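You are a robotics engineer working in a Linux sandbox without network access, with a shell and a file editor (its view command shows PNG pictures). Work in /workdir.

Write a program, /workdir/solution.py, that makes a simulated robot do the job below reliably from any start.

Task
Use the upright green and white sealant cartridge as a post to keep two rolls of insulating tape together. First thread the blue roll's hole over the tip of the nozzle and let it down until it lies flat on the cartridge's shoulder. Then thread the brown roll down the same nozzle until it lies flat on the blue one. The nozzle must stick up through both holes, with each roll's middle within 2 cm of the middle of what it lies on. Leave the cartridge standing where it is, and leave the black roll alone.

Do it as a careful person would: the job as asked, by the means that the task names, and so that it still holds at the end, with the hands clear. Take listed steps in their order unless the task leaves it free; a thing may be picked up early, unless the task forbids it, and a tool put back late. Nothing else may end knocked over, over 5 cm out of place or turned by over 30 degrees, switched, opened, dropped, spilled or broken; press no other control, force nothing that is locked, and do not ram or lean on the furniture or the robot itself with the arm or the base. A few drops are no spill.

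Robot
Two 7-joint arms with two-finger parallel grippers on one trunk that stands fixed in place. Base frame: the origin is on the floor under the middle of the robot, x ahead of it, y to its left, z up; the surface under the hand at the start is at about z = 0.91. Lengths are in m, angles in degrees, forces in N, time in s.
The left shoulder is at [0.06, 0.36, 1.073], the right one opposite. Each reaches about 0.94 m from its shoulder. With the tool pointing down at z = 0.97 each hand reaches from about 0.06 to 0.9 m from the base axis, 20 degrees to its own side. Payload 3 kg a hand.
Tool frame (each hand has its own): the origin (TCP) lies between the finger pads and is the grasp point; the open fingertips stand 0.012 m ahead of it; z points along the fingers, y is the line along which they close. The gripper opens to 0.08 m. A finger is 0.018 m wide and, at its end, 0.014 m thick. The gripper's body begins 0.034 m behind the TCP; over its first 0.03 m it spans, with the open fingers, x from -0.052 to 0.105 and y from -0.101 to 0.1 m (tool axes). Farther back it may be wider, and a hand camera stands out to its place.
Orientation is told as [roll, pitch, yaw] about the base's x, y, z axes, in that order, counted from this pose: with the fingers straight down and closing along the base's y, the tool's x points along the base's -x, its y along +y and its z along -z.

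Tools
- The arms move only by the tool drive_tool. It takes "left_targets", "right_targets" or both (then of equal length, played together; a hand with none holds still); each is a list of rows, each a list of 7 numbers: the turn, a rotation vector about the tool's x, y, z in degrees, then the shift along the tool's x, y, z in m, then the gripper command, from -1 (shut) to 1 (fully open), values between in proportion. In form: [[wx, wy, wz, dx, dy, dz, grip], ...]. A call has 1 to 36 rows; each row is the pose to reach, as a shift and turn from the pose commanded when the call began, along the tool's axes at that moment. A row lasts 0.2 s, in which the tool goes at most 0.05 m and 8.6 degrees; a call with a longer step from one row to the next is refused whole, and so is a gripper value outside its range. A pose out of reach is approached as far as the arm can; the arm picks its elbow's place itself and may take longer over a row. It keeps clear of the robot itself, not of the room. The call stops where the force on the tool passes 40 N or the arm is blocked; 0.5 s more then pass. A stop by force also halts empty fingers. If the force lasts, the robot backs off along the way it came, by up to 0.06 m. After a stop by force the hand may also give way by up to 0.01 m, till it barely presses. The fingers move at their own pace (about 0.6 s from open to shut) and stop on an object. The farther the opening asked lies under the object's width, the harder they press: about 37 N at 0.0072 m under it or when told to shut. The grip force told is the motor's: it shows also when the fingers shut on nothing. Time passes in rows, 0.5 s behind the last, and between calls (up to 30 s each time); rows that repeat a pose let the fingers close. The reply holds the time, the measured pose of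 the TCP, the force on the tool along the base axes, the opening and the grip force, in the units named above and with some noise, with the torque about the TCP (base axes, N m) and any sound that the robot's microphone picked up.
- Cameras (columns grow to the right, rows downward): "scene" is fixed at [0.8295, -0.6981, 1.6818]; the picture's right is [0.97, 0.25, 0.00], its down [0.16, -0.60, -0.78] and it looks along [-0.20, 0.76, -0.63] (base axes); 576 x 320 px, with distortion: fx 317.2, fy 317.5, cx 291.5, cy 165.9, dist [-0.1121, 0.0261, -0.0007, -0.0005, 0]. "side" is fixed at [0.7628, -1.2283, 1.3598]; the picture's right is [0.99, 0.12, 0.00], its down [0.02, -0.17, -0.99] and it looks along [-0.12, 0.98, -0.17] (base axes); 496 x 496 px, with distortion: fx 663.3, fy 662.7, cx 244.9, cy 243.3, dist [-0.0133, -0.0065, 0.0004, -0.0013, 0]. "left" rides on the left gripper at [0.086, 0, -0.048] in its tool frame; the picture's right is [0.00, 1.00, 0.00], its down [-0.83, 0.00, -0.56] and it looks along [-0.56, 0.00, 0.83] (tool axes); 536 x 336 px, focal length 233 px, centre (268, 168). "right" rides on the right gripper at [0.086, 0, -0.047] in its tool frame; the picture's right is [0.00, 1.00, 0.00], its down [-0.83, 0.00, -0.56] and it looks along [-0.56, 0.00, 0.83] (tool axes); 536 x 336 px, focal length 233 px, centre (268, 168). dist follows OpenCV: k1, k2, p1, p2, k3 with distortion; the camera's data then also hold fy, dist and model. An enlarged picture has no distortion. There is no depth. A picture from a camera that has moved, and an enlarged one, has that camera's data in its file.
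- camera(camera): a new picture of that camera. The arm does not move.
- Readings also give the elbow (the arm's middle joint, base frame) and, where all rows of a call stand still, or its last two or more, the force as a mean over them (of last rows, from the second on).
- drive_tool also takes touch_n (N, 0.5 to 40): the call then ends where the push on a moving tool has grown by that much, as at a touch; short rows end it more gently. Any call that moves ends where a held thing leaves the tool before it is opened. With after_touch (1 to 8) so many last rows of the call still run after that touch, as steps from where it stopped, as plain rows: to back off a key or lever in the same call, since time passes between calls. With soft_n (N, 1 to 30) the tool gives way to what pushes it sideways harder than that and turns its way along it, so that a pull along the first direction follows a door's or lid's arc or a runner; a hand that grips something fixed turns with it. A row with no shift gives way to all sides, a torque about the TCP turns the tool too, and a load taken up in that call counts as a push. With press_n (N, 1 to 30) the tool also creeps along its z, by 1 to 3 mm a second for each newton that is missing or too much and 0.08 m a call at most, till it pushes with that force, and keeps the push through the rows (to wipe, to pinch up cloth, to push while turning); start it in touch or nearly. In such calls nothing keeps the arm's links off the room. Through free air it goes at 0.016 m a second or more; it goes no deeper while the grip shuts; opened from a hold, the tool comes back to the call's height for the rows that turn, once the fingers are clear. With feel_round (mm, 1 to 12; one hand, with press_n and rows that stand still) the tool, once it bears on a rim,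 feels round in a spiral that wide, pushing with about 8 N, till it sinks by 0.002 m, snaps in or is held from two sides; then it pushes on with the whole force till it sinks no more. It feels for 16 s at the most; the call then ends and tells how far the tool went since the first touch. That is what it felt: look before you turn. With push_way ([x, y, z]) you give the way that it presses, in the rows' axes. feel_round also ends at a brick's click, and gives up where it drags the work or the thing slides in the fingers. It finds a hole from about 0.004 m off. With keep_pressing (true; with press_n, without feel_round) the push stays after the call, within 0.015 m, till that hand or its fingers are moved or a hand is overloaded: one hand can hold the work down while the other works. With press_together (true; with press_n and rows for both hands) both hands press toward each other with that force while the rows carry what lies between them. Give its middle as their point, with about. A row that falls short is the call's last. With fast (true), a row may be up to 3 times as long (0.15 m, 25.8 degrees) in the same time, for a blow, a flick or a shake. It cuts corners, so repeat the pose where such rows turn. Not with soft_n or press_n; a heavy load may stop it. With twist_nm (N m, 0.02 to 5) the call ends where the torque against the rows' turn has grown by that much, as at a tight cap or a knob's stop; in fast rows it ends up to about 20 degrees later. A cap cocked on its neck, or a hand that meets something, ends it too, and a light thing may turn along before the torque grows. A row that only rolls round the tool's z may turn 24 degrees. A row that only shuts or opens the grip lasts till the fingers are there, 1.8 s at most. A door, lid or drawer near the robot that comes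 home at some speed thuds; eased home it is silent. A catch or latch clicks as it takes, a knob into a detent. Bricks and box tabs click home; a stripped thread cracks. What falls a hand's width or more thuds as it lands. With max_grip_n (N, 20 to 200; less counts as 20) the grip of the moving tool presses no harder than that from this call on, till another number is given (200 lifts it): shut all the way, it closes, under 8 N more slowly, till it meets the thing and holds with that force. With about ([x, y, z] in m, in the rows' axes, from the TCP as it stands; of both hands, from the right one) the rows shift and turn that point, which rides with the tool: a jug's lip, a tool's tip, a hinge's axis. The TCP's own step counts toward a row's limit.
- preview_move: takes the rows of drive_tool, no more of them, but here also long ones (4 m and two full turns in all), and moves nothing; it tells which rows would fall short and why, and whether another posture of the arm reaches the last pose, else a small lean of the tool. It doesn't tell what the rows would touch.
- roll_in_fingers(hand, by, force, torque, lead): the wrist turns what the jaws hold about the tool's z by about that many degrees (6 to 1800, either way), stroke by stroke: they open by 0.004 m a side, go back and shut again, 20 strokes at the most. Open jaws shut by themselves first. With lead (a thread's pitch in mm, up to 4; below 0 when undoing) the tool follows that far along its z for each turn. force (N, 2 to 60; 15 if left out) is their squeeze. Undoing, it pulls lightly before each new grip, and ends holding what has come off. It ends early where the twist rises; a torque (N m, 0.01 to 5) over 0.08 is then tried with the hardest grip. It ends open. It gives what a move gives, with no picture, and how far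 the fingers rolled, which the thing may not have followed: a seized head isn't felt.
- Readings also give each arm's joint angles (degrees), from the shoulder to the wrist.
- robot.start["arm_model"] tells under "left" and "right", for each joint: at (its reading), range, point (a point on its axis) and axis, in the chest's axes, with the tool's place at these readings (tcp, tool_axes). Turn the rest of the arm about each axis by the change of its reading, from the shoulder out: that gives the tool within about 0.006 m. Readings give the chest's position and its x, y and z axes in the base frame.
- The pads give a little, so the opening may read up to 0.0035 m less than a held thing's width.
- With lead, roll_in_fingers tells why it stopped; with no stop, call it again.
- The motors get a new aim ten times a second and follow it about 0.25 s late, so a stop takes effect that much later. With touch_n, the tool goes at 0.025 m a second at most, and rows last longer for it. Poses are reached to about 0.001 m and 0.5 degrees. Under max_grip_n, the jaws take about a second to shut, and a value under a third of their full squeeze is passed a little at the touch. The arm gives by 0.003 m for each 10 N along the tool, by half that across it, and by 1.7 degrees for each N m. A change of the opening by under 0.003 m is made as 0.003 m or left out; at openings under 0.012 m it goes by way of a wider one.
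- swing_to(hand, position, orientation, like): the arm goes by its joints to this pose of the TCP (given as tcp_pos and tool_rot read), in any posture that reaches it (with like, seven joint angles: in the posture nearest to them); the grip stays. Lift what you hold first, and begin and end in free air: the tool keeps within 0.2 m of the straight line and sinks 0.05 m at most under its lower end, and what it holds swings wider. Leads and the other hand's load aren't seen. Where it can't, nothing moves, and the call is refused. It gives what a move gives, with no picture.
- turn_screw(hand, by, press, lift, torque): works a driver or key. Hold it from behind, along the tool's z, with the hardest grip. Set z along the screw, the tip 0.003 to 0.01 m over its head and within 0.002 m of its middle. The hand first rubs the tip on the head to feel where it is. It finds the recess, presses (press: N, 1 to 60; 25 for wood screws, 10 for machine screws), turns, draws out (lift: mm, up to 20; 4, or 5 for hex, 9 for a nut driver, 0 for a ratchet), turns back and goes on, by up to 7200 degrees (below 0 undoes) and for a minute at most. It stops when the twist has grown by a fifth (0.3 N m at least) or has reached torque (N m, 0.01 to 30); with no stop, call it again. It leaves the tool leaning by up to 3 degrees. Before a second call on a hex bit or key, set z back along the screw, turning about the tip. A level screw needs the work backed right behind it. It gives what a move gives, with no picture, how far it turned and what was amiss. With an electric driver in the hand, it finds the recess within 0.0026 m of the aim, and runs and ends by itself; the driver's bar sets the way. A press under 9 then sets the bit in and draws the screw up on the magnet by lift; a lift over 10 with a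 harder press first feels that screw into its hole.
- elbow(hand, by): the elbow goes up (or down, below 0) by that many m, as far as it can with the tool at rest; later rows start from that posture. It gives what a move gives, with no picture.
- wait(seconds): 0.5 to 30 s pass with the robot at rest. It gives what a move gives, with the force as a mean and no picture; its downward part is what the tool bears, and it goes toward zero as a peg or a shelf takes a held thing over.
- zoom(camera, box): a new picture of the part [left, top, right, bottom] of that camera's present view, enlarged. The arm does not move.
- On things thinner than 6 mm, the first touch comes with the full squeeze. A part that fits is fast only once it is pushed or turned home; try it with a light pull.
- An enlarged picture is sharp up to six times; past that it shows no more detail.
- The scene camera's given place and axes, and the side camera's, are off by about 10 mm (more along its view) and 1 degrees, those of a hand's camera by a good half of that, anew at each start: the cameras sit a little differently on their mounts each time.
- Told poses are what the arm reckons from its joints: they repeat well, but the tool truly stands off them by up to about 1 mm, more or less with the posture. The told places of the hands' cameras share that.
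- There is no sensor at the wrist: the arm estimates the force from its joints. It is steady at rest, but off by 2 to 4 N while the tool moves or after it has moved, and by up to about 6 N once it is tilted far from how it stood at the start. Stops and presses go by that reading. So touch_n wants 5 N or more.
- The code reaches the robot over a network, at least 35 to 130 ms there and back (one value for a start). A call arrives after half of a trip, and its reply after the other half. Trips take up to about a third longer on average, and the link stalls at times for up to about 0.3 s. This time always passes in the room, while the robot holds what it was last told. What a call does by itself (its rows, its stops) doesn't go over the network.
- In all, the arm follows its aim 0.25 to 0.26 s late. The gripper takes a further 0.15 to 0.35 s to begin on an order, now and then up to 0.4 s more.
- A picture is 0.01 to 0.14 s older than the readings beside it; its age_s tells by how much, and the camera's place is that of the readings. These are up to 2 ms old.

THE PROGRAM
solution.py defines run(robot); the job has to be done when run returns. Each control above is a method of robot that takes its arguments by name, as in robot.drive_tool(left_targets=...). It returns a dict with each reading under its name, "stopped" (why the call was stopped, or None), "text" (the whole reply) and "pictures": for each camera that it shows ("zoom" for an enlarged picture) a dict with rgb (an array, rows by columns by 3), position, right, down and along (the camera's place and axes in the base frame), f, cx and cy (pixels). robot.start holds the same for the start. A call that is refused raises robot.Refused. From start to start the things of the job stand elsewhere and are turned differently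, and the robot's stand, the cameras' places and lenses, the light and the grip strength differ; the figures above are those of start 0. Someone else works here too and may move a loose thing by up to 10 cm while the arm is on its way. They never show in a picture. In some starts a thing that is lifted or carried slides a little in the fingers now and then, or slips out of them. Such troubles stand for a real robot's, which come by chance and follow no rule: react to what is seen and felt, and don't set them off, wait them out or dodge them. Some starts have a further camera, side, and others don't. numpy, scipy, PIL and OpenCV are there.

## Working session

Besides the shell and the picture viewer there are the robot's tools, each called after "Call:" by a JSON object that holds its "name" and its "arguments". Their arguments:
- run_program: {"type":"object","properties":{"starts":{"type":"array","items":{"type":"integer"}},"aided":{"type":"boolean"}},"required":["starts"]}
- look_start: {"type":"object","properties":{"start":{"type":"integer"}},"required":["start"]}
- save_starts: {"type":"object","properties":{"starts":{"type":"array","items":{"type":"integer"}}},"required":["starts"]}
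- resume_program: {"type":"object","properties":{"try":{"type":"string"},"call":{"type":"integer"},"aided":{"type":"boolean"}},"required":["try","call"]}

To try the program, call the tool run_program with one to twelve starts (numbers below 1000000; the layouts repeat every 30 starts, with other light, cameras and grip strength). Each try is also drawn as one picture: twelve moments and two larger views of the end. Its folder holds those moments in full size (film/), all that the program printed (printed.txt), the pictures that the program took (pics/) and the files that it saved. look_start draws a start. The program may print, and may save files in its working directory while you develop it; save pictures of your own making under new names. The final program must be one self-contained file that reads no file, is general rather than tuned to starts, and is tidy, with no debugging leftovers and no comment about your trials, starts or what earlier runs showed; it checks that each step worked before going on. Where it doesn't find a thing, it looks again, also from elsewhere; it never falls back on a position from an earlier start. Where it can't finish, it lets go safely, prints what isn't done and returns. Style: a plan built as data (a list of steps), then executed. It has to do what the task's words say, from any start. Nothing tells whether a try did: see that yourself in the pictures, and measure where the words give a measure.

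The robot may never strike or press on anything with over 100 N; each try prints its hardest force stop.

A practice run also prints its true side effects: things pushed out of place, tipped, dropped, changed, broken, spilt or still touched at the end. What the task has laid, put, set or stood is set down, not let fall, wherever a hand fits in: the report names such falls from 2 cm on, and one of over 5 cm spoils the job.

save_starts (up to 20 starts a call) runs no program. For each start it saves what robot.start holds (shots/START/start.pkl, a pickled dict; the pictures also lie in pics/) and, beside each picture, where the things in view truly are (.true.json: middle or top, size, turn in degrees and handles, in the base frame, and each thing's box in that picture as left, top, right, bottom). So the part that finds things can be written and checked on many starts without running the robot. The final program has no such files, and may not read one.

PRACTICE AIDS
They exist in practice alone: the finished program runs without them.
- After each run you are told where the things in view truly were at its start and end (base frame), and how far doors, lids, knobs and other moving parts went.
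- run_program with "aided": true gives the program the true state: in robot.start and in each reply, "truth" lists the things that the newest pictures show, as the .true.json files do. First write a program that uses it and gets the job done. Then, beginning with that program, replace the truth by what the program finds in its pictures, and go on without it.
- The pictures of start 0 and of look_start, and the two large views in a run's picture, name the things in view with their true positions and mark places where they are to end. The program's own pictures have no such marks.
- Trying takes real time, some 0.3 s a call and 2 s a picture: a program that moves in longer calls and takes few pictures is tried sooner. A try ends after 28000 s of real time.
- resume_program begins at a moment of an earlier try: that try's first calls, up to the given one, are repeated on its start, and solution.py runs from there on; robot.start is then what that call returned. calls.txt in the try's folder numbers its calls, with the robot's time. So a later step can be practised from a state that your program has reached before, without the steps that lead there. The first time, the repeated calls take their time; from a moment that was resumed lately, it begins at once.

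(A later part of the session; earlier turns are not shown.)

```bash
cd /workdir && cat src/p2_plan.py
```

```text
# ---------------------------------------------------------------------------------------- planning moves

TRANSIT_CLEARANCE, SWING_DRIFT = 0.035, 0.015
CARRY_HEIGHT, RESEAT_LIFT = 0.035, 0.012
THREADING_TILTS, OTHER_TILTS = (42, 47, 52, 56), (-33, -28, -14, 0, 15, 30)
EASY_COST, RELAY_COST = 19, 7
by_cost = attrgetter("cost")


def ahead_of(axes):
    """The level direction in which the fingers point; it fades out as they come to point straight down."""
    level = axes[..., 2] * [1, 1, 0]
    return level / np.maximum(np.linalg.norm(level, axis=-1, keepdims=True), 0.6)


# A place of the hand near a roll's: so far back, up and to the left, and leaning and turned by so many degrees.
Stop = namedtuple("Stop", "back rise lean side turn", defaults=[0.0] * 5)


def offset(axes, back, rise, side):
    ahead = ahead_of(axes)
    return rise[..., None] * UP - back[..., None] * ahead + side[..., None] * np.cross(UP, ahead)


class Hold(namedtuple("Hold", "tilt middle")):
    """A roll in the fingers: the tool's tilt at which it is level, and its middle in tool axes."""

    @classmethod
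    def deepest(cls, tilt):
        """The hold on a lying roll, as deep as the fingertips and the hand's underside allow."""
        sine, cosine = np.sin(np.radians(tilt)), np.cos(np.radians(tilt))
        height = max(0.012 * cosine + 0.009 * abs(sine) + 0.001, 0.052 * sine - 0.047 * cosine + 0.0025)
        return cls(tilt, np.array([0.003 * sine, 0, ROLL_H / 2 - height]) @ aim(tilt))

    def sag(self):
        """How far the roll's middle hangs below the TCP; the less, the more of the pads is on the roll."""
        return -(aim(self.tilt) @ self.middle)[2]

    def roll(self, position, axes):
        return Roll(position + axes @ self.middle, axes @ aim(self.tilt)[2])

    def tool_pose(self, middle, frames, stops):
        """The tool's pose at a stop from the one that has the roll at this middle and frame."""
        back, rise, lean, side, turn = np.transpose(stops)
        axes = about_z(turn) @ frames @ aim(self.tilt + lean)
        return middle + offset(axes, back, rise, side) - axes @ self.middle, axes


class Space(namedtuple("Space", "arm scene other_arm handled reserve opening", defaults=[WIDEST])):
    """The free space of one arm among the furniture, the things, the other arm and the trunk.

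    The roll that is being handled is no obstacle. Plans keep a reserve, which corrections on the way may use up.
    """

    def clearance(self, joints, drift=0.0):
        """The least gap between the arm and anything else for each posture, if the links may drift so far."""
        scene, (middles, radii) = self.scene, self.arm.balls(joints.reshape(-1, 7), self.opening)
        ball = np.arange(len(radii))
        x, y, z = middles.transpose(2, 0, 1)
        u, v, _ = scene.corner.local(middles).transpose(2, 0, 1)

        def outside(*overshoots):
            return np.sqrt(sum(np.maximum(overshoot, 0) ** 2 for overshoot in overshoots))

        def to_post(at, radius, top):
            return outside(np.hypot(x - at[0], y - at[1]) - radius, z - top)

        def to_roll(middle, up):
            return to_post(middle, ROLL_R, middle[2] + half_height(up))

        to_counter = outside(-u, z - COUNTER_Z)
        skimming = (ball >= FIRST_HAND_BALL + len(BODY_BALLS)) & (to_counter > radii - 0.002)
        working = (ball >= len(radii) - 2 * len(FINGER_BALLS)) & bool(self.handled)
        to_mount = outside(np.hypot(x - RIGHT_SHOULDER[0], np.abs(y) + RIGHT_SHOULDER[1]), z - RIGHT_SHOULDER[2])
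        gaps = [outside(-u, -v, v - PANEL_THICKNESS), COUNTER_DEPTH - u, to_counter + 0.02 * skimming,
                outside(-u, v + TRAY_FROM_PANEL, z - TRAY_Z), outside(-u - 0.1, 0.55 - v), z - 0.8,
                np.hypot(x + 0.14, y) - 0.08, np.where(ball >= FIRST_FOREARM_BALL, to_mount - 0.13, 1),
                to_post(scene.cartridge, TUBE_R, SHOULDER_Z), to_post(scene.cartridge, NOZZLE_R / 2, TIP_Z)]
        gaps += [to_roll(*roll) for colour, roll in scene.rolls.items() if colour != self.handled]
        gaps += [np.where(working, 1, to_roll(*roll)) for roll in scene.threaded.values()]
        if self.other_arm is not None:
            others, other_radii = self.other_arm
            gaps.append((cdist(middles.reshape(-1, 3), others[0]) - other_radii - 0.02).min(1).reshape(x.shape))
        return (np.min(gaps, 0) - radii - drift * (ball < FIRST_HAND_BALL)).min(1).reshape(joints.shape[:-1])

    def strain(self, paths):
        """A cost for each path: small gaps, joints near their ends and a stretched elbow; inf if unusable."""
        gap = self.clearance(paths).min(1)
        spare = np.degrees(np.minimum(paths - JOINT_LOW, JOINT_HIGH - paths).min((1, 2)))
        bend = np.degrees(paths[..., 3].min(1))
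        cost = (4 * np.exp(-np.maximum(gap, -0.01) / 0.002) + 8 * np.maximum(1 - gap / 0.02, 0) ** 2
                + np.maximum(1 - gap / 0.06, 0) + 6 * np.maximum((62 - bend) / 27, 0) ** 2
                + 8 * np.exp(-np.maximum(spare, 0) / 4) + 4 * np.maximum(1 - spare / 22, 0) ** 2)
        least_gap, least_spare, least_bend = (0.001, 4, 33) if self.reserve else (-0.002, 0, 30)
        usable = (gap > least_gap) & (spare > least_spare) & (bend > least_bend)
        return np.where(usable, cost, np.inf)

    def swing_strain(self, postures, joints):
        """A cost for swinging from the present joints to each of these postures."""
        return (0.5 * np.linalg.norm(postures - joints, axis=1) + 3 * oddness(postures)
                + 4 * np.maximum(1 - self.clearance(postures, SWING_DRIFT) / TRANSIT_CLEARANCE, 0) ** 2)

    def trace(self, joints, poses):
        """The postures in which straight moves from these through tool poses end, and the cost of each path."""
        path, missed = [joints[:, None]], False
        for position, axes in poses:
            tcp, tool_axes = self.arm.tool(path[-1][:, -1])
            turn = Rotation.from_matrix(axes @ tool_axes.transpose(0, 2, 1)).magnitude()
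            steps = int(max(np.linalg.norm(position - tcp, axis=1).max() / 0.025, turn.max() / 0.12)) + 2
            leg, miss = self.arm.follow(path[-1][:, -1], position, axes, steps)
            path.append(leg)
            missed = missed | (miss > 0.001)
        path = np.concatenate(path, 1)
        travel = np.abs(np.diff(path, axis=1)).max(2).sum(1)
        return path[:, -1], np.where(missed, np.inf, self.strain(path[:, 1:]) + travel)

    def escape(self, joints, wished):
        """The tool's pose after the best straight move into free air, near a wished (back, rise)."""
        position, axes = self.arm.tool(joints)
        moves = np.mgrid[-0.04:0.13:0.04, 0.015:0.2:0.04, -0.08:0.09:0.04].reshape(3, -1).T
        goals = position + offset(axes, *moves.T)
        paths, miss = self.arm.follow(np.tile(joints, (len(moves), 1)), goals, axes, 12)
        gaps, spare = self.clearance(paths), np.minimum(paths - JOINT_LOW, JOINT_HIGH - paths).min((1, 2))
        cost = (np.maximum(min(self.clearance(joints), 0.02) - gaps.min(1), 0) * 1000 + miss * 1000
                + np.maximum(TRANSIT_CLEARANCE - gaps[:, -1], 0) * 200 + np.maximum(0.1 - spare, 0) * 50
                + np.linalg.norm(moves - [*wished, 0], axis=1) * 20)
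        return goals[cost.argmin()], axes[0]

    def route(self, start, goal, random):
        """Postures whose straight joint-space links lead clear of everything to the goal, or None."""
        ends = np.array([start, goal])
        end_gaps = self.clearance(ends, SWING_DRIFT)

        def passable(a, b, wanted):
            """The postures from a toward b up to the first that comes too near something."""
            line = np.linspace(a, b, int(np.abs(b - a).max() / 0.035) + 2)
            needed = np.minimum((end_gaps - 0.002 + 0.06 * cdist(line, ends)).min(1), wanted)
            good = (self.clearance(line, SWING_DRIFT) >= needed) & (oddness(line) <= oddness(ends).max() + 0.1)
            return line if good.all() else line[:good.argmin()]

        def linked(a, b, wanted):
            return np.allclose(passable(a, b, wanted)[-1:].sum(0), b)

        def grow(tree, target, wanted):
            nearest = min(tree, key=lambda branch: np.abs(branch[-1] - target).sum())
            line = passable(nearest[-1], target, wanted)
            if len(line) < 2:
                return None
            tree.append(nearest + [line[-1]])
            return tree[-1]

        for wanted in TRANSIT_CLEARANCE / np.array([1, 2, 4]):
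            if linked(start, goal, wanted):
                return [goal]
            trees, routes = ([[start]], [[goal]]), []
            for attempt in range(1000):
                side = int(len(trees[1]) < len(trees[0]))
                near = random.choice([branch[-1] for branch in trees[side]])
                target = near + random.random() ** 2 * (ends[1 - side] - near) + random.normal(0, 0.4, 7)
                one = grow(trees[side], np.clip(target, JOINT_LOW + 0.25, JOINT_HIGH - 0.25), wanted)
                two = one and grow(trees[1 - side], one[-1], wanted)
                if two and np.allclose(one[-1], two[-1]):
                    chain_of_postures = (one + two[-2::-1])[::1 - 2 * side]
                    routes.append(shortened(chain_of_postures, lambda a, b: linked(a, b, wanted)))
                    if len(routes) == 5:
                        break
            if routes:
                return min(routes, key=lambda r: np.linalg.norm(np.diff(r, axis=0), axis=1).sum())[1:]
        return None


def oddness(joints):
    """How far a posture leans back or hangs its elbow out; a swing lands true only where this is small."""
    degrees = np.degrees(joints)
    return np.maximum(-42 - degrees[..., 1], 0) / 10 + np.maximum(np.abs(degrees[..., 2]) - 70, 0) / 15


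def shortened(postures, linked):
    """A route without the postures that can be skipped."""
    kept, index = [postures[0]], 0
    while index < len(postures) - 1:
        index = next((k for k in range(len(postures) - 1, index + 1, -1) if linked(kept[-1], postures[k])),
                     index + 1)
        kept.append(postures[index])
    return kept


# ------------------------------------------------------------------------------- planning a roll's transfer
# A transfer is a chain of straight moves through stops. Up to LIFT they count from where the roll lies,
# from FOOT on from where it is to go. Each choice of stops comes with a cost.

ENTRY, HOVER, NEAR, GRASP, LIFT, FOOT, TOP, OVER_TIP, LAID = *range(8), -1
COUNTER_APPROACHES = [(0, [Stop(0.1, 0.24), Stop(0.04, 0.08), Stop(0.012, 0.028)]),
                      (1, [Stop(0.02, 0.24), Stop(0.01, 0.08), Stop(0, 0.028)]),
                      (2, [Stop(0.04, 0.12), Stop(0.02, 0.07), Stop(0, 0.028)])]
POST_APPROACHES = [(0, [Stop(0.125, 0.09), Stop(0.06, 0.05), Stop(0.015, 0.025)]),
                   (2, [Stop(0.06, 0.1, 10), Stop(0.03, 0.06, 5), Stop(0.015, 0.025)])]
CROOKED_APPROACHES = [(4, [Stop(*np.multiply(share, (back, rise, 0, side, turn))) for share in (1, 0.45)]
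                       + [Stop(0, 0.028)])
                      for back in (-0.04, 0.01, 0.06) for rise in (0.13, 0.22) for side in (-0.08, -0.03, 0.03, 0.08)
                      for turn in (-15, 0, 15)]


def threading_choices(seat):
    """The ways over the nozzle's tip, and the places beside the cartridge from which the roll rises there.

    At the limit of reach the roll passes the tip leaning back, lower and a little short of the axis.
    """
    tip, low = TIP_Z + ROLL_H / 2 - seat[2], COUNTER_Z + ROLL_H / 2 + CARRY_HEIGHT - seat[2]
    tops = [(0, 0.016, 0), (0.003, 0.011, 9), (0.006, 0.006, 17), (0.008, 0.003, 22)]
    return ([(lean / 6, [Stop(0.075, tip + over, lean), Stop(short, tip + over, lean)]) for short, over, lean in tops],
            [(30 * (extra + back - 0.09), [Stop(back, low + extra)])
             for back in (0.09, 0.15) for extra in (0, 0.06, 0.14, 0.24)])


class Paths(namedtuple("Paths", "cost joints frames stops")):
    """Transfers that are traced backward from their end, many at once; joints is the earliest posture so far."""

    @classmethod
    def holding(cls, space, hold, roll, shortfalls=(0,)):
        """The postures in which the hand has this hold on a roll, or stops so far short; finer ones if few."""
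        frames = roll.frames()
        frames = frames[(frames @ aim(hold.tilt))[:, 2, 2] < -0.1]
        stops = np.tile([Stop(short) for short in shortfalls], (len(frames), 1))
        frames = np.repeat(frames, len(shortfalls), 0)
        for step in (4, 1):
            joints, pose = space.arm.postures(*hold.tool_pose(roll.middle, frames, stops), step)
            cost = space.strain(joints[:, None]) + oddness(joints) if len(joints) else np.zeros(0)
            if not 0 < np.isfinite(cost).sum() < 60:
                break
        return cls(cost + 1200 * stops[pose, 0], joints, frames[pose, None], stops[pose, None])

    def some(self, index):
        return Paths(*(column[index] for column in self))

    def best(self, count, grain=0.3):
        """The cheapest usable ones from all headings, without those whose posture is nearly that of a cheaper one."""
        order = np.argsort(self.cost)[:np.isfinite(self.cost).sum()]
        _, first = np.unique(np.round(self.joints[order] / grain), axis=0, return_index=True)
        paths = self.some(order[np.sort(first)])
        sector = np.arctan2(paths.frames[:, 0, 1, 0], paths.frames[:, 0, 0, 0]) // 0.5
        rank = np.cumsum(sector[:, None] == np.unique(sector), 0)[sector[:, None] == np.unique(sector)]
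        return paths.some(np.argsort(paths.cost + 40 * rank / count)[:count])

    def preceded(self, space, hold, middle, choices):
        """Each path with each choice of earlier stops."""
        if not len(self.cost):
            return self
        path, choice = np.divmod(np.arange(len(self.cost) * len(choices)), len(choices))
        paths, (price, stops) = self.some(path), (np.array(column, float)[choice] for column in zip(*choices))
        joints, cost = space.trace(paths.joints, [hold.tool_pose(middle, paths.frames[:, 0], stop)
                                                  for stop in stops.transpose(1, 0, 2)[::-1]])
        return Paths(paths.cost + cost + price, joints, paths.frames, np.concatenate([stops, paths.stops], 1))


class Transfer(namedtuple("Transfer", "cost hand hold entry middles frames stops")):
    """How a hand takes a roll from one middle to another, beginning with a swing to the entry posture."""

    def pose(self, stop):
        site = int(stop >= FOOT or stop == LAID)
        return self.hold.tool_pose(self.middles[site], self.frames[site], self.stops[stop])

    def threads(self):
        return Roll(self.middles[1], UP).on_post()

    def starting_at(self, roll):
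        """The same transfer for a roll that lies a little differently."""
        old = self.frames[0][:, 2]
        frame = tipped(old, roll.up * np.copysign(1, roll.up @ old)) @ self.frames[0]
        return self._replace(middles=(roll.middle, self.middles[1]), frames=[frame, self.frames[1]])

    def adjusted(self, space, joints, stop):
        """The transfer with its headings and last lean trimmed for the rest of the way from this stop on; or None."""
        turns = range(-12, 13, 3)
        options = (turns, turns, [0]) if HOVER <= stop <= NEAR else ([0], turns, (0, 2, 4))
        pick, lay, lean = np.array(list(product(*options))).T
        frames = np.stack([self.frames[0] @ about_z(pick), self.frames[1] @ about_z(lay)])
        stops = np.repeat(self.stops[:, None], len(lean), 1)
        stops[LAID, :, Stop._fields.index("lean")] = lean
        trials = self._replace(frames=frames, stops=stops)
        joints, cost = np.tile(joints, (len(lean), 1)), 0.1 * (np.abs(pick) + np.abs(lay)) + 1.5 * lean
        for index in range(stop % len(stops), len(stops)):
            joints, strain = space._replace(opening=NARROW if index > GRASP else WIDEST).trace(
                joints, [trials.pose(index)])
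            cost = cost + strain
        best = cost.argmin()
        return self._replace(frames=frames[:, best], stops=stops[:, best]) if np.isfinite(cost[best]) else None


def cheapest(transfers):
    return min(filter(None, transfers), key=by_cost, default=None)


def carry_cost(scene, start, feet):
    """A cost for carrying a roll straight from a start to each foot: past the cartridge, and over the counter."""
    line = np.linspace(np.broadcast_to(start, feet.shape), feet, 24, axis=1)
    gap, (u, v, _) = apart(line, scene.cartridge).min(1), scene.corner.local(feet).T
    brushes = gap < min(ROLL_R + TUBE_R + 0.015, apart(start, scene.cartridge) - 0.001)
    overhang = np.maximum(0.07 - u, 0) + np.maximum(0.05 - TRAY_FROM_PANEL - v, 0)
    return np.where(brushes & (start[2] < LABEL_Z[2]), np.inf, 3 * apart(start, feet) + 60 * overhang)


class Planner(namedtuple("Planner", "space joints shunned hold")):
    """Plans transfers with one hold for an arm that stands at these joints, away from entries that failed."""

    def least_cost(self, paths):
        return paths.cost.min(initial=np.inf) + 1000 * self.hold.sag()

    def arrivals(self, from_post):
        """The best paths from the foot of the way to the seat on the cartridge."""
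        space, seat = self.space._replace(opening=NARROW), self.space.scene.seat()
        paths = Paths.holding(space, self.hold, Roll(seat, UP), (0, 0.003)).best(200, 0.08)
        for choices in [[(0, [Stop(0, RESEAT_LIFT)])]] if from_post else threading_choices(seat):
            paths = paths.preceded(space, self.hold, seat, choices).best(60)
        return paths

    def entries(self, roll, grasps):
        """The best paths from free air that lead to these grasps."""
        space, hold = self.space, self.hold
        paths = grasps.preceded(space, hold, roll.middle, POST_APPROACHES if roll.on_post() else COUNTER_APPROACHES)
        if not np.isfinite(paths.cost).any():
            paths = grasps.best(15, 0.1).preceded(space, hold, roll.middle, CROOKED_APPROACHES)
        paths = paths.best(120, 0.01)
        if not len(paths.cost):
            return paths
        cost = paths.cost + space.swing_strain(paths.joints, self.joints) + 1000 * hold.sag()
        for entry in self.shunned:
            cost += 3 * np.maximum(1 - np.linalg.norm(paths.joints - entry, axis=1) / 0.6, 0)
        return paths._replace(cost=cost)

    def threading(self, roll, arrivals):
        """The best transfer of a roll that ends in one of these arrivals, or None."""
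        space, hold = self.space, self.hold
        grasps = Paths.holding(space, hold, roll).best(400, 0.12) if len(arrivals.cost) else arrivals
        if not len(grasps.cost):
            return None
        feet = hold.roll(*space.arm.tool(arrivals.joints)).middle
        arrivals = arrivals._replace(cost=arrivals.cost + carry_cost(space.scene, roll.middle, feet))
        promise = arrivals.cost[:, None] + grasps.cost + 2 * cdist(arrivals.joints, grasps.joints)
        promise += 0.25 * promise.argsort(1).argsort(1)
        arrival, grasp = np.unravel_index(np.argsort(promise, None)[:240], promise.shape)
        paths = arrivals.some(arrival)
        paths = paths._replace(frames=np.concatenate([grasps.frames[grasp], paths.frames], 1))
        lift = Stop(0, RESEAT_LIFT if roll.on_post() else CARRY_HEIGHT)
        paths = self.entries(roll, paths.preceded(space, hold, roll.middle, [(0, [Stop(), lift])]).best(40, 0.15))
        return cheapest(Transfer(cost, space.arm.hand, hold, entry, (roll.middle, space.scene.seat()), frames, stops)
                        for cost, entry, frames, stops in zip(*paths))

    def shiftings(self, roll, entries, spots):
        """For each spot on the counter, the best transfer of a roll there from one of these entries, or None."""
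        turns = np.arange(-60, 61, 15)
        entry, turn = np.divmod(np.arange(len(entries.cost) * len(turns)), len(turns))
        cost, joints, frames, stops = entries.some(entry)
        frames = np.stack([frames[:, 0], about_z(turns[turn]) @ tipped(frames[:, 0, :, 2], UP) @ frames[:, 0]])
        onward = np.tile([Stop(0, CARRY_HEIGHT), Stop(0, CARRY_HEIGHT), Stop()], (len(entry), 1, 1))
        stops = np.concatenate([stops, onward], 1).transpose(1, 0, 2)
        trials = Transfer(cost, self.space.arm.hand, self.hold, joints, (roll.middle, None), frames, stops)
        lifted, taking = self.space.trace(joints, map(trials.pose, range(HOVER, FOOT)))
        for spot in spots:
            trials = trials._replace(middles=(roll.middle, spot))
            _, carrying = self.space.trace(lifted, map(trials.pose, (FOOT, LAID)))
            total = cost + np.maximum(taking, carrying) / 2 + carry_cost(self.space.scene, roll.middle, spot[None])
            k = total.argmin()
            best = trials._replace(cost=total[k], entry=joints[k], frames=frames[:, k], stops=stops[:, k])
            yield best if np.isfinite(best.cost) else None


def free_spots(scene, colour):
    """Free places on the counter for a roll, on a spiral out from where it lies."""
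    angle, distance = 2.4 * np.arange(200), np.geomspace(0.035, 0.33, 200)
    x, y, _ = scene.rolls[colour].middle
    spots = np.column_stack([x + distance * np.cos(angle), y + distance * np.sin(angle),
                             np.full(200, COUNTER_Z + ROLL_H / 2)])
    return spots[(scene.room(spots, colour) > 0.015) & (scene.corner.local(spots)[:, 0] > 0.05)]


def plan_pass(planners, scene, colour):
    """The best transfer of a roll: onto the nozzle or, where it lies awkwardly, to a better place first."""
    roll = scene.rolls[colour]
    ways = [(planner, planner.arrivals(roll.on_post())) for planner in planners if planner.hold.tilt in THREADING_TILTS]

    def threading(source):
        return cheapest(planner.threading(source, arrivals) for planner, arrivals in ways)

    def takings(source):
        """The entries for the few holds that suit a roll best."""
        grasps = sorted(((planner, Paths.holding(planner.space, planner.hold, source)) for planner in planners),
                        key=lambda pair: Planner.least_cost(*pair))
        return [(planner, planner.entries(source, paths.best(40, 0.1)).best(20, 0.1)) for planner, paths in grasps[:4]]

    def outlook(source):
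        """The cost of threading a roll from there or, failing that, of shifting it once more."""
        direct = threading(source)
        return direct.cost if direct else 3 * RELAY_COST + min(Planner.least_cost(*pair) for pair in takings(source))

    best = threading(roll)
    limit = best.cost - RELAY_COST if best else np.inf
    good_enough = max(EASY_COST, min(Planner.least_cost(*way) for way in ways) + RELAY_COST)
    if roll.on_post() or limit <= good_enough:
        return best
    spots = free_spots(scene, colour)
    shifts = [planner.shiftings(roll, entries, spots) for planner, entries in takings(roll) if len(entries.cost)]
    for shift in filter(None, map(cheapest, zip(*shifts))):
        if shift.cost < limit:
            cost = np.hypot(shift.cost, outlook(Roll(shift.middles[1], UP)))
            best, limit = (shift, cost) if cost < limit else (best, limit)
        good_enough += 0.15
        if limit <= good_enough:
            break
    return best


def plan_lookout(space, point, joints):
    """The best posture from which the hand's camera looks down on a point, or None."""
    poses = Hold.deepest(45).tool_pose(point, about_z(HEADINGS[::4]), Stop(0.1, 0.22))
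    postures, _ = space.arm.postures(*poses, step=8)
    if not len(postures):
        return None
    cost = space.strain(postures[:, None]) + 2 * space.swing_strain(postures, joints)
    return postures[cost.argmin()] if np.isfinite(cost.min()) else None
```

```bash
cd /workdir && cat src/p3_vision.py
```

```text
# ------------------------------------------------------------------------------------------------ seeing

# Weights of the logarithmic red, green and blue.
LIGHT, GREEN, BLUE, TAN = np.array([[1 / 3] * 3, [-0.5, 1, -0.5], [-1, 0, 1], [0.7, 0.5, -0.2]])
ROLL_HUES = {"blue": np.array([-0.6, -0.6, 0.9]), "brown": np.array([0.9, -0.7, -0.5]), "black": -0.9 * LIGHT}

Fit = namedtuple("Fit", "values share")
LEAST_SHARE, LEAST_MATCH = 0.5, {"blue": 0.25, "brown": 0.45}
by_share = attrgetter("share")


class View:
    """A picture in logarithmic colours, with the camera that took it and the hand that carries the camera."""

    def __init__(self, picture, tool=None, mount=np.zeros(6)):
        self.log = cv2.GaussianBlur(np.log(picture["rgb"].astype(np.float32) + 16), (0, 0), 0.7)
        told_axes = np.array([picture[key] for key in ("right", "down", "along")], float).T
        self.eye = picture["position"] + told_axes @ mount[:3]
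        self.axes = told_axes @ turned(mount[3:])
        self.focal = np.array([picture["f"], picture.get("fy", picture["f"])])
        self.centre = np.array([picture["cx"], picture["cy"]]) - 0.5
        self.dist = picture.get("dist")
        self.tool, self.cartridge, self.screening_rolls = tool, None, []

    def project(self, points):
        local = (points - self.eye) @ self.axes
        ahead = local[..., 2:] > 0.01
        xy = local[..., :2] / np.where(ahead, local[..., 2:], 1)
        if self.dist is not None:
            k1, k2, p1, p2, k3 = self.dist
            r2, cross = dot(xy, xy), 2 * xy[..., :1] * xy[..., 1:]
            ahead = ahead & (r2 < 2)
            xy = xy * (1 + r2 * (k1 + r2 * (k2 + r2 * k3))) + cross * [p1, p2] + (r2 + 2 * xy ** 2) * [p2, p1]
        return np.where(ahead, xy * self.focal + self.centre, -1e3)

    def inside(self, pixels):
        return ((pixels > 2) & (pixels < np.array(self.log.shape[1::-1]) - 3)).all(-1)

    def colours(self, pixels):
        flat = np.clip(pixels, -1e3, 1e4).reshape(-1, 2).astype(np.float32)
        padded = np.resize(flat, (-(-len(flat) // 256), 256, 2))
        values = cv2.remap(self.log, padded, None, cv2.INTER_LINEAR, borderMode=cv2.BORDER_REPLICATE)
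        return values.reshape(-1, 3)[:len(flat)].reshape(*pixels.shape[:-1], 3)

    def sample(self, points):
        """The colours at these points of the room; nan outside the picture."""
        pixels = self.project(points)
        return np.where(self.inside(pixels)[..., None], self.colours(pixels), np.nan)

    def normals(self, points, tangent, side):
        """The pixels of points on edges, and the direction across each edge toward its side."""
        pixels = self.project(points)
        normal = unit(self.project(points + 1e-4 * tangent) - pixels)[:, ::-1] * [1, -1]
        return pixels, normal * np.sign(dot(self.project(points + 1e-4 * side) - pixels, normal))

    def sees(self, points):
        """Which points lie in the picture, and not behind a roll, the cartridge or the camera's own fingers."""
        seen = self.inside(self.project(points))
        for middle, up in self.screening_rolls:
            for level in (-ROLL_H / 2, 0, ROLL_H / 2):
                share = ((middle - self.eye) @ up + level) / np.minimum((points - self.eye) @ up, -1e-6)
                hit = self.eye + share[..., None] * (points - self.eye)
                radius = np.linalg.norm(np.cross(hit - middle, up), axis=-1)
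                seen &= ~((share > 0) & (share < 1) & (radius > HOLE_R - 0.001) & (radius < ROLL_R + 0.002))
        if self.cartridge is not None:
            rays = (points - self.eye)[..., None, :] * np.linspace(0.3, 0.98, 70)[:, None] + self.eye
            within = np.linalg.norm((rays - self.cartridge)[..., :2], axis=-1) < TUBE_R - 0.003
            seen &= ~(within & (rays[..., 2] < SHOULDER_Z - 0.005)).any(-1)
        if self.tool is not None:
            position, axes, width = self.tool
            eye, local = (self.eye - position) @ axes, (points - position) @ axes
            for x in (0.0105, 0.0, -0.0105):
                share = (x - eye[0]) / np.minimum(local[..., 0] - eye[0], -1e-6)
                hit = eye + share[..., None] * (local - eye)
                aside, z = np.abs(hit[..., 1]) - width / 2, hit[..., 2]
                thickness = 0.0155 + np.clip(-0.006 - z, 0, 0.016)
                seen &= ~((share < 1) & (z < 0.0135) & (aside > -0.001) & (aside < thickness))
        return seen


class Outline:
    """Points on a thing's edges: each has a tangent, a side, and the change of colour toward that side."""

    def __init__(self):
        self.parts = []

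    def add(self, points, tangent, side, change, shown=True, thin_line=False):
        count = len(points)
        self.parts.append([points] + [np.broadcast_to(v, (count, 3)) for v in (tangent, side, change)]
                          + [np.broadcast_to(v, count) for v in (shown, thin_line)])
        return self

    def edge(self, start, end, count, side, change, shown=True):
        return self.add(np.linspace(start, end, count), unit(np.subtract(end, start)), side, change, shown)

    def arrays(self):
        return [np.concatenate(column) for column in zip(*self.parts)]


def fit_outline(view, outline_of, guess, spread, reaches, faintest=0.06):
    """Moves a model's values until its outline lies on the picture's edges, sought so many pixels far.

    Gives the values, and the share of the outline in view that lies on an edge.
    """
    guess, spread = np.array(guess, float), np.array(spread, float)
    values, share = guess, 0.0
    for reach in reaches:
        *columns, shown, thin_line = outline_of(values).arrays()
        use = shown & view.sees(columns[0])
        if use.sum() < 28:
            return Fit(values, 0.0)
        points, tangent, side, change = (column[use] for column in columns)
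        pixels, normal = view.normals(points, tangent, side)
        steps = np.arange(-reach - 2, reach + 2.1, 0.5)
        profile = (view.colours(pixels[:, None] + steps[:, None] * normal[:, None]) * change[:, None]).sum(-1)
        flanks = profile[:, :-8], profile[:, 8:]
        ridge = profile[:, 4:-4] - np.maximum(*flanks) / 2 - sum(flanks) / 4
        response = np.where(thin_line[use, None], ridge, profile[:, 6:-2] - profile[:, 2:-6])
        steps = steps[4:-4]
        peak = (response * np.exp(-0.5 * (steps / reach) ** 2))[:, 1:-1].argmax(1) + 1
        before, top, after = (response[np.arange(len(peak)), peak + k] for k in (-1, 0, 1))
        between = 0.25 * (after - before) / np.maximum(2 * top - before - after, 1e-6)
        offset, strength = steps[peak] + np.clip(between, -0.5, 0.5), np.clip(top / faintest - 0.5, 0, 1)
        slope = np.hstack([dot(view.project(outline_of(values + nudge).arrays()[0][use]) - pixels, normal)
                           for nudge in 0.01 * np.diag(spread)]) / 0.01
        move = np.zeros(len(values))
        for scale in np.geomspace(reach, max(0.5, reach / 6), 6):
            weighted = slope.T * strength / (1 + ((offset - slope @ move) / scale) ** 2) ** 2 / 2
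            move = np.linalg.solve(weighted @ slope + np.eye(len(values)),
                                   weighted @ offset + (guess - values) / spread)
        values = values + move * spread
        share = float(np.mean((np.abs(offset - slope @ move) < 1.2) & (top > faintest)))
    return Fit(values, share)


def pad_outline(width):
    """The edges of the two dark finger pads as the hand's camera sees them, in tool axes."""
    half, thick, root, back, tip = 0.00875, 0.0094, 0.0087, -0.0055, 0.0097
    outline = Outline()
    for s in (1, -1):
        y = s * width / 2
        (outline
         .edge((half, y + s * thick, back + 0.001), (half, y + s * thick, tip - 0.002), 12, (0, s, 0), LIGHT)
         .edge((half - 0.003, y + s * root, back), (0.002 - half, y + s * root, back), 10, (0, s, 0), LIGHT)
         .edge((half - 0.0003, y + s * 0.001, tip), (half - 0.0003, y + s * 0.008, tip), 8, (0, 0, 1), LIGHT)
         .edge((-half, y + s * 0.001, back), (-half, y + s * 0.007, back), 8, (0, 0, -1), LIGHT)
         .edge((-half, y, back + 0.0005), (-half, y, back + 0.005), 5, (0, -s, 0), LIGHT))
    return outline


def fit_mount(picture, tool, guess=None):
    """How a hand's camera truly sits, as shift and turn in its own axes, from where it shows the pads."""
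    view, (position, axes, width) = View(picture), tool
    points, tangent, side, change, _, _ = pad_outline(width).arrays()
    points, tangent, side = position + points @ axes.T, tangent @ axes.T, side @ axes.T
    if guess is None:
        shifts = np.mgrid[-12:13, -12:13, -22:23:2].reshape(3, -1).T / 1000
        pixels, normal = view.project(points - (shifts @ view.axes.T)[:, None]), view.normals(points, tangent, side)[1]
        contrast = (view.colours(pixels + 2.5 * normal) - view.colours(pixels - 2.5 * normal)) @ LIGHT
        guess = shifts[np.clip(contrast, -0.2, 0.7).sum(1).argmax()]

    def outline_of(values):
        local = ((points - view.eye) @ view.axes - values[:3]) @ turned([0, 0, values[3]])
        return Outline().add(view.eye + local @ view.axes.T, tangent, side, change)

    values, share = fit_outline(view, outline_of, [*guess[:3], 0], [0.005, 0.005, 0.005, 0.008], (6, 4, 3, 2), 0.12)
    return Fit(np.insert(values, 3, [0, 0]), share)


def search_corner(views, near):
    """The corner whose panel, back wall and tray edges best match the pictures, round a point on the counter."""
    cell, best, found = 0.008, -np.inf, None
    u, v = np.mgrid[-0.72:0.72:cell, -0.8:0.6:cell]

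    def edge(grid, axis, length, full, middle):
        step = np.nan_to_num(np.roll(grid, -1, axis) - np.roll(grid, 1, axis))
        run = uniform_filter1d(np.clip(step / full, -1, 1), round(length / cell), 1 - axis)
        return np.roll(maximum_filter1d(run, 3, axis), [-round(m / cell) for m in middle], (0, 1))

    for yaw in np.radians(np.arange(-72, 73, 3)):
        points, score = Corner(*near[:2], yaw).place(u, v), 0
        for view in views:
            colours = view.sample(points)
            light, blue = colours @ LIGHT, colours @ BLUE
            score = (score + 2 * edge(-light, 1, COUNTER_DEPTH, 0.3, (COUNTER_DEPTH / 2, 0))
                     + edge(light, 0, TRAY_FROM_PANEL, 0.2, (COUNTER_DEPTH, -TRAY_FROM_PANEL / 2))
                     + edge(-blue, 1, 0.48, 0.15, ((TRAY_FRONT + TRAY_BACK) / 2, -TRAY_FROM_PANEL))
                     + edge(blue, 0, 0.4, 0.15, (TRAY_FRONT, -TRAY_FROM_PANEL - 0.2)))
        score[(u > 0.02) | (u < -COUNTER_DEPTH) | (v < 0) | (v > 0.55)] = -np.inf
        if score.max() > best:
            best, found = score.max(), Corner(*points.reshape(-1, 3)[score.argmax(), :2], yaw)
    return found


def fit_corner(view, corner, first=False):
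    """The corner's pose from the near feet of the panel and the back wall; at first from all edges in view."""
    facing, rim, tray = corner.local(view.eye)[1] < -0.02, COUNTER_Z + 0.002, -TRAY_FROM_PANEL
    panel_foot = np.linspace((0.02, -PANEL_SEAM), (COUNTER_DEPTH - 0.02, -PANEL_SEAM), 110).T
    wall_foot = np.linspace((COUNTER_DEPTH, -0.02), (COUNTER_DEPTH, -0.45), 80).T
    panel_shown, wall_shown = (facing & (first | (np.linalg.norm(corner.place(*foot) - view.eye, axis=1) < 0.4))
                               for foot in (panel_foot, wall_foot))

    def outline_of(pose):
        at, (u, v, _) = Corner(*pose).place, Corner(*pose).axes.T
        return (Outline()
                .add(at(*panel_foot), u, -v, LIGHT, panel_shown)
                .add(at(*wall_foot), v, u, LIGHT, wall_shown)
                .edge(at(0, 0, COUNTER_Z + 0.02), at(0, 0, COUNTER_Z + 0.4), 30, -u, LIGHT, facing and first)
                .edge(at(TRAY_FRONT + 0.02, tray, rim), at(TRAY_BACK - 0.02, tray, rim), 40, -v, BLUE, first)
                .edge(at(TRAY_FRONT, tray - 0.03, rim), at(TRAY_FRONT, tray - 0.3, rim), 20, u, BLUE, first)
                .edge(at(TRAY_BACK, tray - 0.03, rim), at(TRAY_BACK, tray - 0.3, rim), 20, -u, BLUE, first))

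    spread, reaches = ((0.015, 0.015, 0.03), (7, 5, 3, 2)) if first else ((0.003, 0.003, 0.003), (7, 4, 2))
    return fit_outline(view, outline_of, corner.pose, spread, reaches)


def search_cartridge(views, near=(0.6, 0), reach=(0.55, 1), step=0.008):
    """The foot's place at which the pictures best show the green label between white, and how well they do."""
    x, y = (np.arange(middle - half, middle + half, step) for middle, half in zip(near, reach))
    feet = np.stack(np.meshgrid(x, y, 0.0), -1).reshape(-1, 1, 3)
    label = np.linspace(LABEL_Z[2] + 0.012, LABEL_Z[3] - 0.012, 6)[:, None] * UP
    white = np.array([LABEL_Z[1:3].mean(), LABEL_Z[2] - 0.012, LABEL_Z[3] + 0.012])[:, None] * UP
    score = 0
    for view in views:
        toward = unit((view.eye - feet) * [1, 1, 0])
        front, aside = feet + TUBE_R * toward, 1.7 * TUBE_R * np.cross(UP, toward)
        on, band, plain, left, right = (
            np.clip(np.nan_to_num(view.sample(points) @ GREEN) / 0.3 - 0.5, 0, 1).mean(1)
            for points in (front + label, front + LABEL_Z[:2].mean() * UP, front + white,
                           feet + aside + label, feet - aside + label))
        score = score + np.maximum(on + 0.3 * band - plain - (left + right) / 2, 0)
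    return Fit(feet[score.argmax(), 0, :2], score.max())


def fit_cartridge(view, guess):
    """The place of the cartridge's foot from the edges of its green label and band."""
    ring = circle(72)

    def outline_of(values):
        foot, radius, outline = np.append(values[:2], 0), values[2], Outline()
        toward, cosine = unit((view.eye - foot) * [1, 1, 0]), radius / max(apart(view.eye, foot), radius + 0.005)
        for low, high, count in ((*LABEL_Z[:2], 5), (*LABEL_Z[2:], 24)):
            for s in (1, -1):
                out = cosine * toward + s * np.sqrt(1 - cosine ** 2) * np.cross(UP, toward)
                flank = foot + radius * out
                outline.edge(flank + (low + 0.003) * UP, flank + (high - 0.003) * UP, count, -out, GREEN)
        for z, green_side in zip(LABEL_Z[1:], (-UP, UP, -UP)):
            outline.add(foot + TUBE_R * ring + z * UP, np.cross(UP, ring), green_side, GREEN,
                        ring @ toward > cosine + 0.2)
        return outline

    values, share = fit_outline(view, outline_of, [*guess[:2], TUBE_R], (0.01, 0.01, 0.001), (20, 12, 7, 4, 2))
    return Fit(values[:2], share)


def fit_nozzle(view, guess):
    """The place of the cartridge from above, by the light foot of its nozzle on the shaded shoulder."""
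    ring = circle(60)

    def outline_of(xy):
        foot = np.append(xy, NOZZLE_FOOT_Z)
        behind_cone = ring @ (foot - view.eye) > 0.6 * NOZZLE_R * (view.eye - foot)[2] / (TIP_Z - NOZZLE_FOOT_Z)
        return Outline().add(foot + NOZZLE_R * ring, np.cross(UP, ring), -ring, LIGHT, ~behind_cone)

    starts = guess[:2] + np.mgrid[-8:9, -8:9].reshape(2, -1).T / 1000
    inner, outer = (view.sample(np.insert(starts, 2, NOZZLE_FOOT_Z, 1)[:, None] + (NOZZLE_R + d) * circle(16)) @ LIGHT
                    for d in (-0.0015, 0.0015))
    start = starts[np.clip(np.nan_to_num(inner - outer), -0.3, 0.3).sum(1).argmax()]
    return fit_outline(view, outline_of, start, (0.003, 0.003), (3, 2))


def roll_outline(view, roll, colour):
    """A roll's outer edges and the thin light line of its core."""
    (middle, up), hue = roll, ROLL_HUES[colour]
    ring, sight = circle(48) @ tipped(UP, up).T, view.eye - middle
    tangent, top, bottom = np.cross(up, ring), middle + ROLL_H / 2 * up, middle - ROLL_H / 2 * up
    facing = ring @ sight > ROLL_R
    return (Outline()
            .add(top + RIM_R * ring, tangent, -ring - 0.3 * up, hue, ~facing | (sight @ up < ROLL_H / 2))
            .add(bottom + RIM_R * ring, tangent, 0.3 * up - ring, hue, facing)
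            .add(top + CORE_R * ring, tangent, ring, TAN, unit(sight) @ up > 0.3, thin_line=True))


def fit_roll(view, guess, colour, resting=False):
    """A roll's pose near a guess. One that rests keeps its height and tilt."""
    up = guess.up * (1 if guess.up @ (view.eye - guess.middle) > 0 else -1)

    def roll_of(values):
        return Roll(values[:3], turned(values[3:]) @ up)

    spread = np.array([0.006, 0.006, 0.004, 0.12, 0.12, 0.12]) * ([1, 1, 1e-4, 1e-4, 1e-4, 1] if resting else 1)
    values, share = fit_outline(view, lambda values: roll_outline(view, roll_of(values), colour),
                                [*guess.middle, 0, 0, 0], spread, (9, 6, 3, 2))
    return Fit(roll_of(values), share)


def roll_contrast(view, middles, up):
    """The colours round a roll's face less that of its surroundings, for each of these middles."""
    axes, facing = tipped(UP, up).T, np.clip(2 * dot(unit(view.eye - middles), up), -1, 1)
    faces = (middles + ROLL_H / 2 * facing * up)[..., None, :]
    face = view.sample(faces + np.concatenate([radius * circle(10) for radius in (0.0235, 0.03)]) @ axes)
    around = view.sample(faces + 0.054 * circle(12) @ axes)
    order = np.argsort(-(around @ LIGHT), -1)[..., 3:5, None]
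    return np.nan_to_num(face - np.take_along_axis(around, order, -2).mean(-2, keepdims=True))


def roll_colour(contrast):
    """The colour that a roll's contrast with the counter stands for, or None."""
    light, green, blue = (np.median(contrast, 0) @ weights for weights in (LIGHT, GREEN, BLUE))
    if not (light < -0.2 and green < 0.08):
        return None
    return "blue" if blue > 0.25 else "brown" if blue < -0.135 else "black"


def counter_grid(corner, step):
    return corner.place(*np.mgrid[0:COUNTER_DEPTH - 0.005:step, -0.8:-0.005:step], COUNTER_Z + ROLL_H / 2)


def counter_colour(view, corner):
    """The colour of the lighter part of the counter in a picture; nan if that shows none of it."""
    points = corner.place(*np.mgrid[0.01:0.6:0.012, -0.43:-0.005:0.012].reshape(2, -1))
    colours = view.sample(points[view.sees(points)])
    if not len(colours):
        return np.full(3, np.nan)
    return np.median(colours[colours @ LIGHT >= np.median(colours @ LIGHT)], 0)


def likeness(view, points, colour, counter):
    """From 0 to 1, how much the picture has a roll's colour at these points, against the counter's."""
    contrast = np.nan_to_num(view.sample(points) - counter)
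    light, green, blue = (contrast @ weights for weights in (LIGHT, GREEN, BLUE))
    if colour == "blue":
        return np.clip(blue / 0.25 - 0.8, 0, 1) * np.clip(-green / 0.06, 0, 1)
    return np.clip(-(blue + green) / 0.15 - 0.7, 0, 1) * np.clip(-light / 0.3, 0, 1)


def silhouette_match(view, middles, up, colour, counter):
    """For a roll at each middle, how much more of its colour is within its silhouette than just outside."""
    sight = unit(view.eye - middles)[..., None, :]
    outward = unit(np.cross(sight, circle(12) @ view.axes.T))
    cosine = np.minimum(np.abs(dot(outward, up)), 1)
    reach = ROLL_R * np.sqrt(1 - cosine ** 2) + ROLL_H / 2 * cosine
    ring = 0.0265 * circle(12) @ tipped(UP, up).T + ROLL_H / 2 * np.clip(2 * dot(sight, up), -1, 1) * up
    inner, outer = likeness(view, middles[..., None, :] + np.stack([ring, (reach + 0.005) * outward]), colour, counter)
    return inner.mean(-1) - outer.mean(-1)


def has_colour(view, roll, colour, counter):
    return silhouette_match(view, *roll, colour, counter) > LEAST_MATCH[colour]


def find_lying_rolls(view, corner):
    """The rolls that a picture shows lying on the counter, as a fit for each colour."""
    grid, counter, found = counter_grid(corner, 0.005), counter_colour(view, corner), {}
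    contrast = roll_contrast(view, grid, UP)
    score = np.clip(np.maximum(-contrast @ LIGHT, contrast @ ROLL_HUES["blue"]) / 0.5, -0.3, 1).mean(-1)
    score += 0.1 * np.clip(-contrast @ LIGHT, 0, 1).mean(-1)
    peaks = (score == maximum_filter(score, 9)) & (score > 0.35)
    for index in np.argsort(-score[peaks])[:10]:
        colour = roll_colour(contrast[peaks][index])
        if colour is not None:
            fit = fit_roll(view, Roll(grid[peaks][index], UP), colour, resting=True)
            shown = next((name for name in LEAST_MATCH if has_colour(view, fit.values, name, counter)), "black")
            if shown == colour and fit.share > (found[colour].share if colour in found else LEAST_SHARE):
                found[colour] = fit
    return found


def follow_roll(view, guess, colour, scene):
    """A roll's pose near a guess. On the counter it lies or stands, unless it clearly leans on something."""
    fit = fit_roll(view, guess, colour)
    if not fit.values.on_post():
        middle, up = fit.values
        up = UP if fit.values.tilt() < 45 else unit(up * [1, 1, 0])
        rest = fit_roll(view, Roll(np.append(middle[:2], COUNTER_Z + half_height(up)), up), colour, resting=True)
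        if rest.share > fit.share - 0.12 or scene.room(middle, colour) > 0.003:
            fit = rest
    return fit if has_colour(view, fit.values, colour, counter_colour(view, scene.corner)) else fit._replace(share=0)


def search_roll(view, colour, scene):
    """The best fit of a roll in any pose: on the counter, on another roll, against something or on the nozzle."""
    leans = [(0, 1), (20, 8), (45, 10), (68, 16), (90, 16)]
    ups = np.concatenate([np.sin(np.radians(lean)) * circle(count) + np.cos(np.radians(lean)) * UP
                          for lean, count in leans])
    grid, counter = counter_grid(scene.corner, 0.006).reshape(-1, 3), counter_colour(view, scene.corner)
    near = likeness(view, grid[:, None] + 0.012 * UP + 0.02 * circle(8), colour, counter).mean(1)
    grid = grid[np.argsort(-near)[:600]]
    post = scene.seat() + np.mgrid[-16:17:4, -16:17:4, 0:17:8].reshape(3, -1).T / 1000
    guesses = []
    for up in ups:
        lifts = [0, ROLL_H] if up[2] == 1 else [half_height(up) - ROLL_H / 2]
        middles = np.concatenate([grid + lift * UP for lift in lifts] + [post] * int(up[2] > 0.5))
        match = silhouette_match(view, middles, up, colour, counter)
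        guesses.append(Fit(Roll(middles[match.argmax()], up), match.max()))
    guesses = sorted(guesses, key=by_share)[-6:]
    fit = max((follow_roll(view, guess, colour, scene) if match > 0.3 else Fit(guess, 0)
               for guess, match in guesses[::-1]), key=by_share)
    return fit if fit.share >= LEAST_SHARE + 0.1 else fit._replace(share=0)


def fit_hold(view, hold, colour):
    """How the roll sits in the fingers of the camera's own hand."""

    def outline_of(values):
        return roll_outline(view, Hold(values[3], values[:3]).roll(*view.tool[:2]), colour)

    values, share = fit_outline(view, outline_of, [*hold.middle, hold.tilt], (0.004, 0.001, 0.004, 5), (14, 8, 4, 2))
    return Fit(Hold(values[3], values[:3]), share)
```

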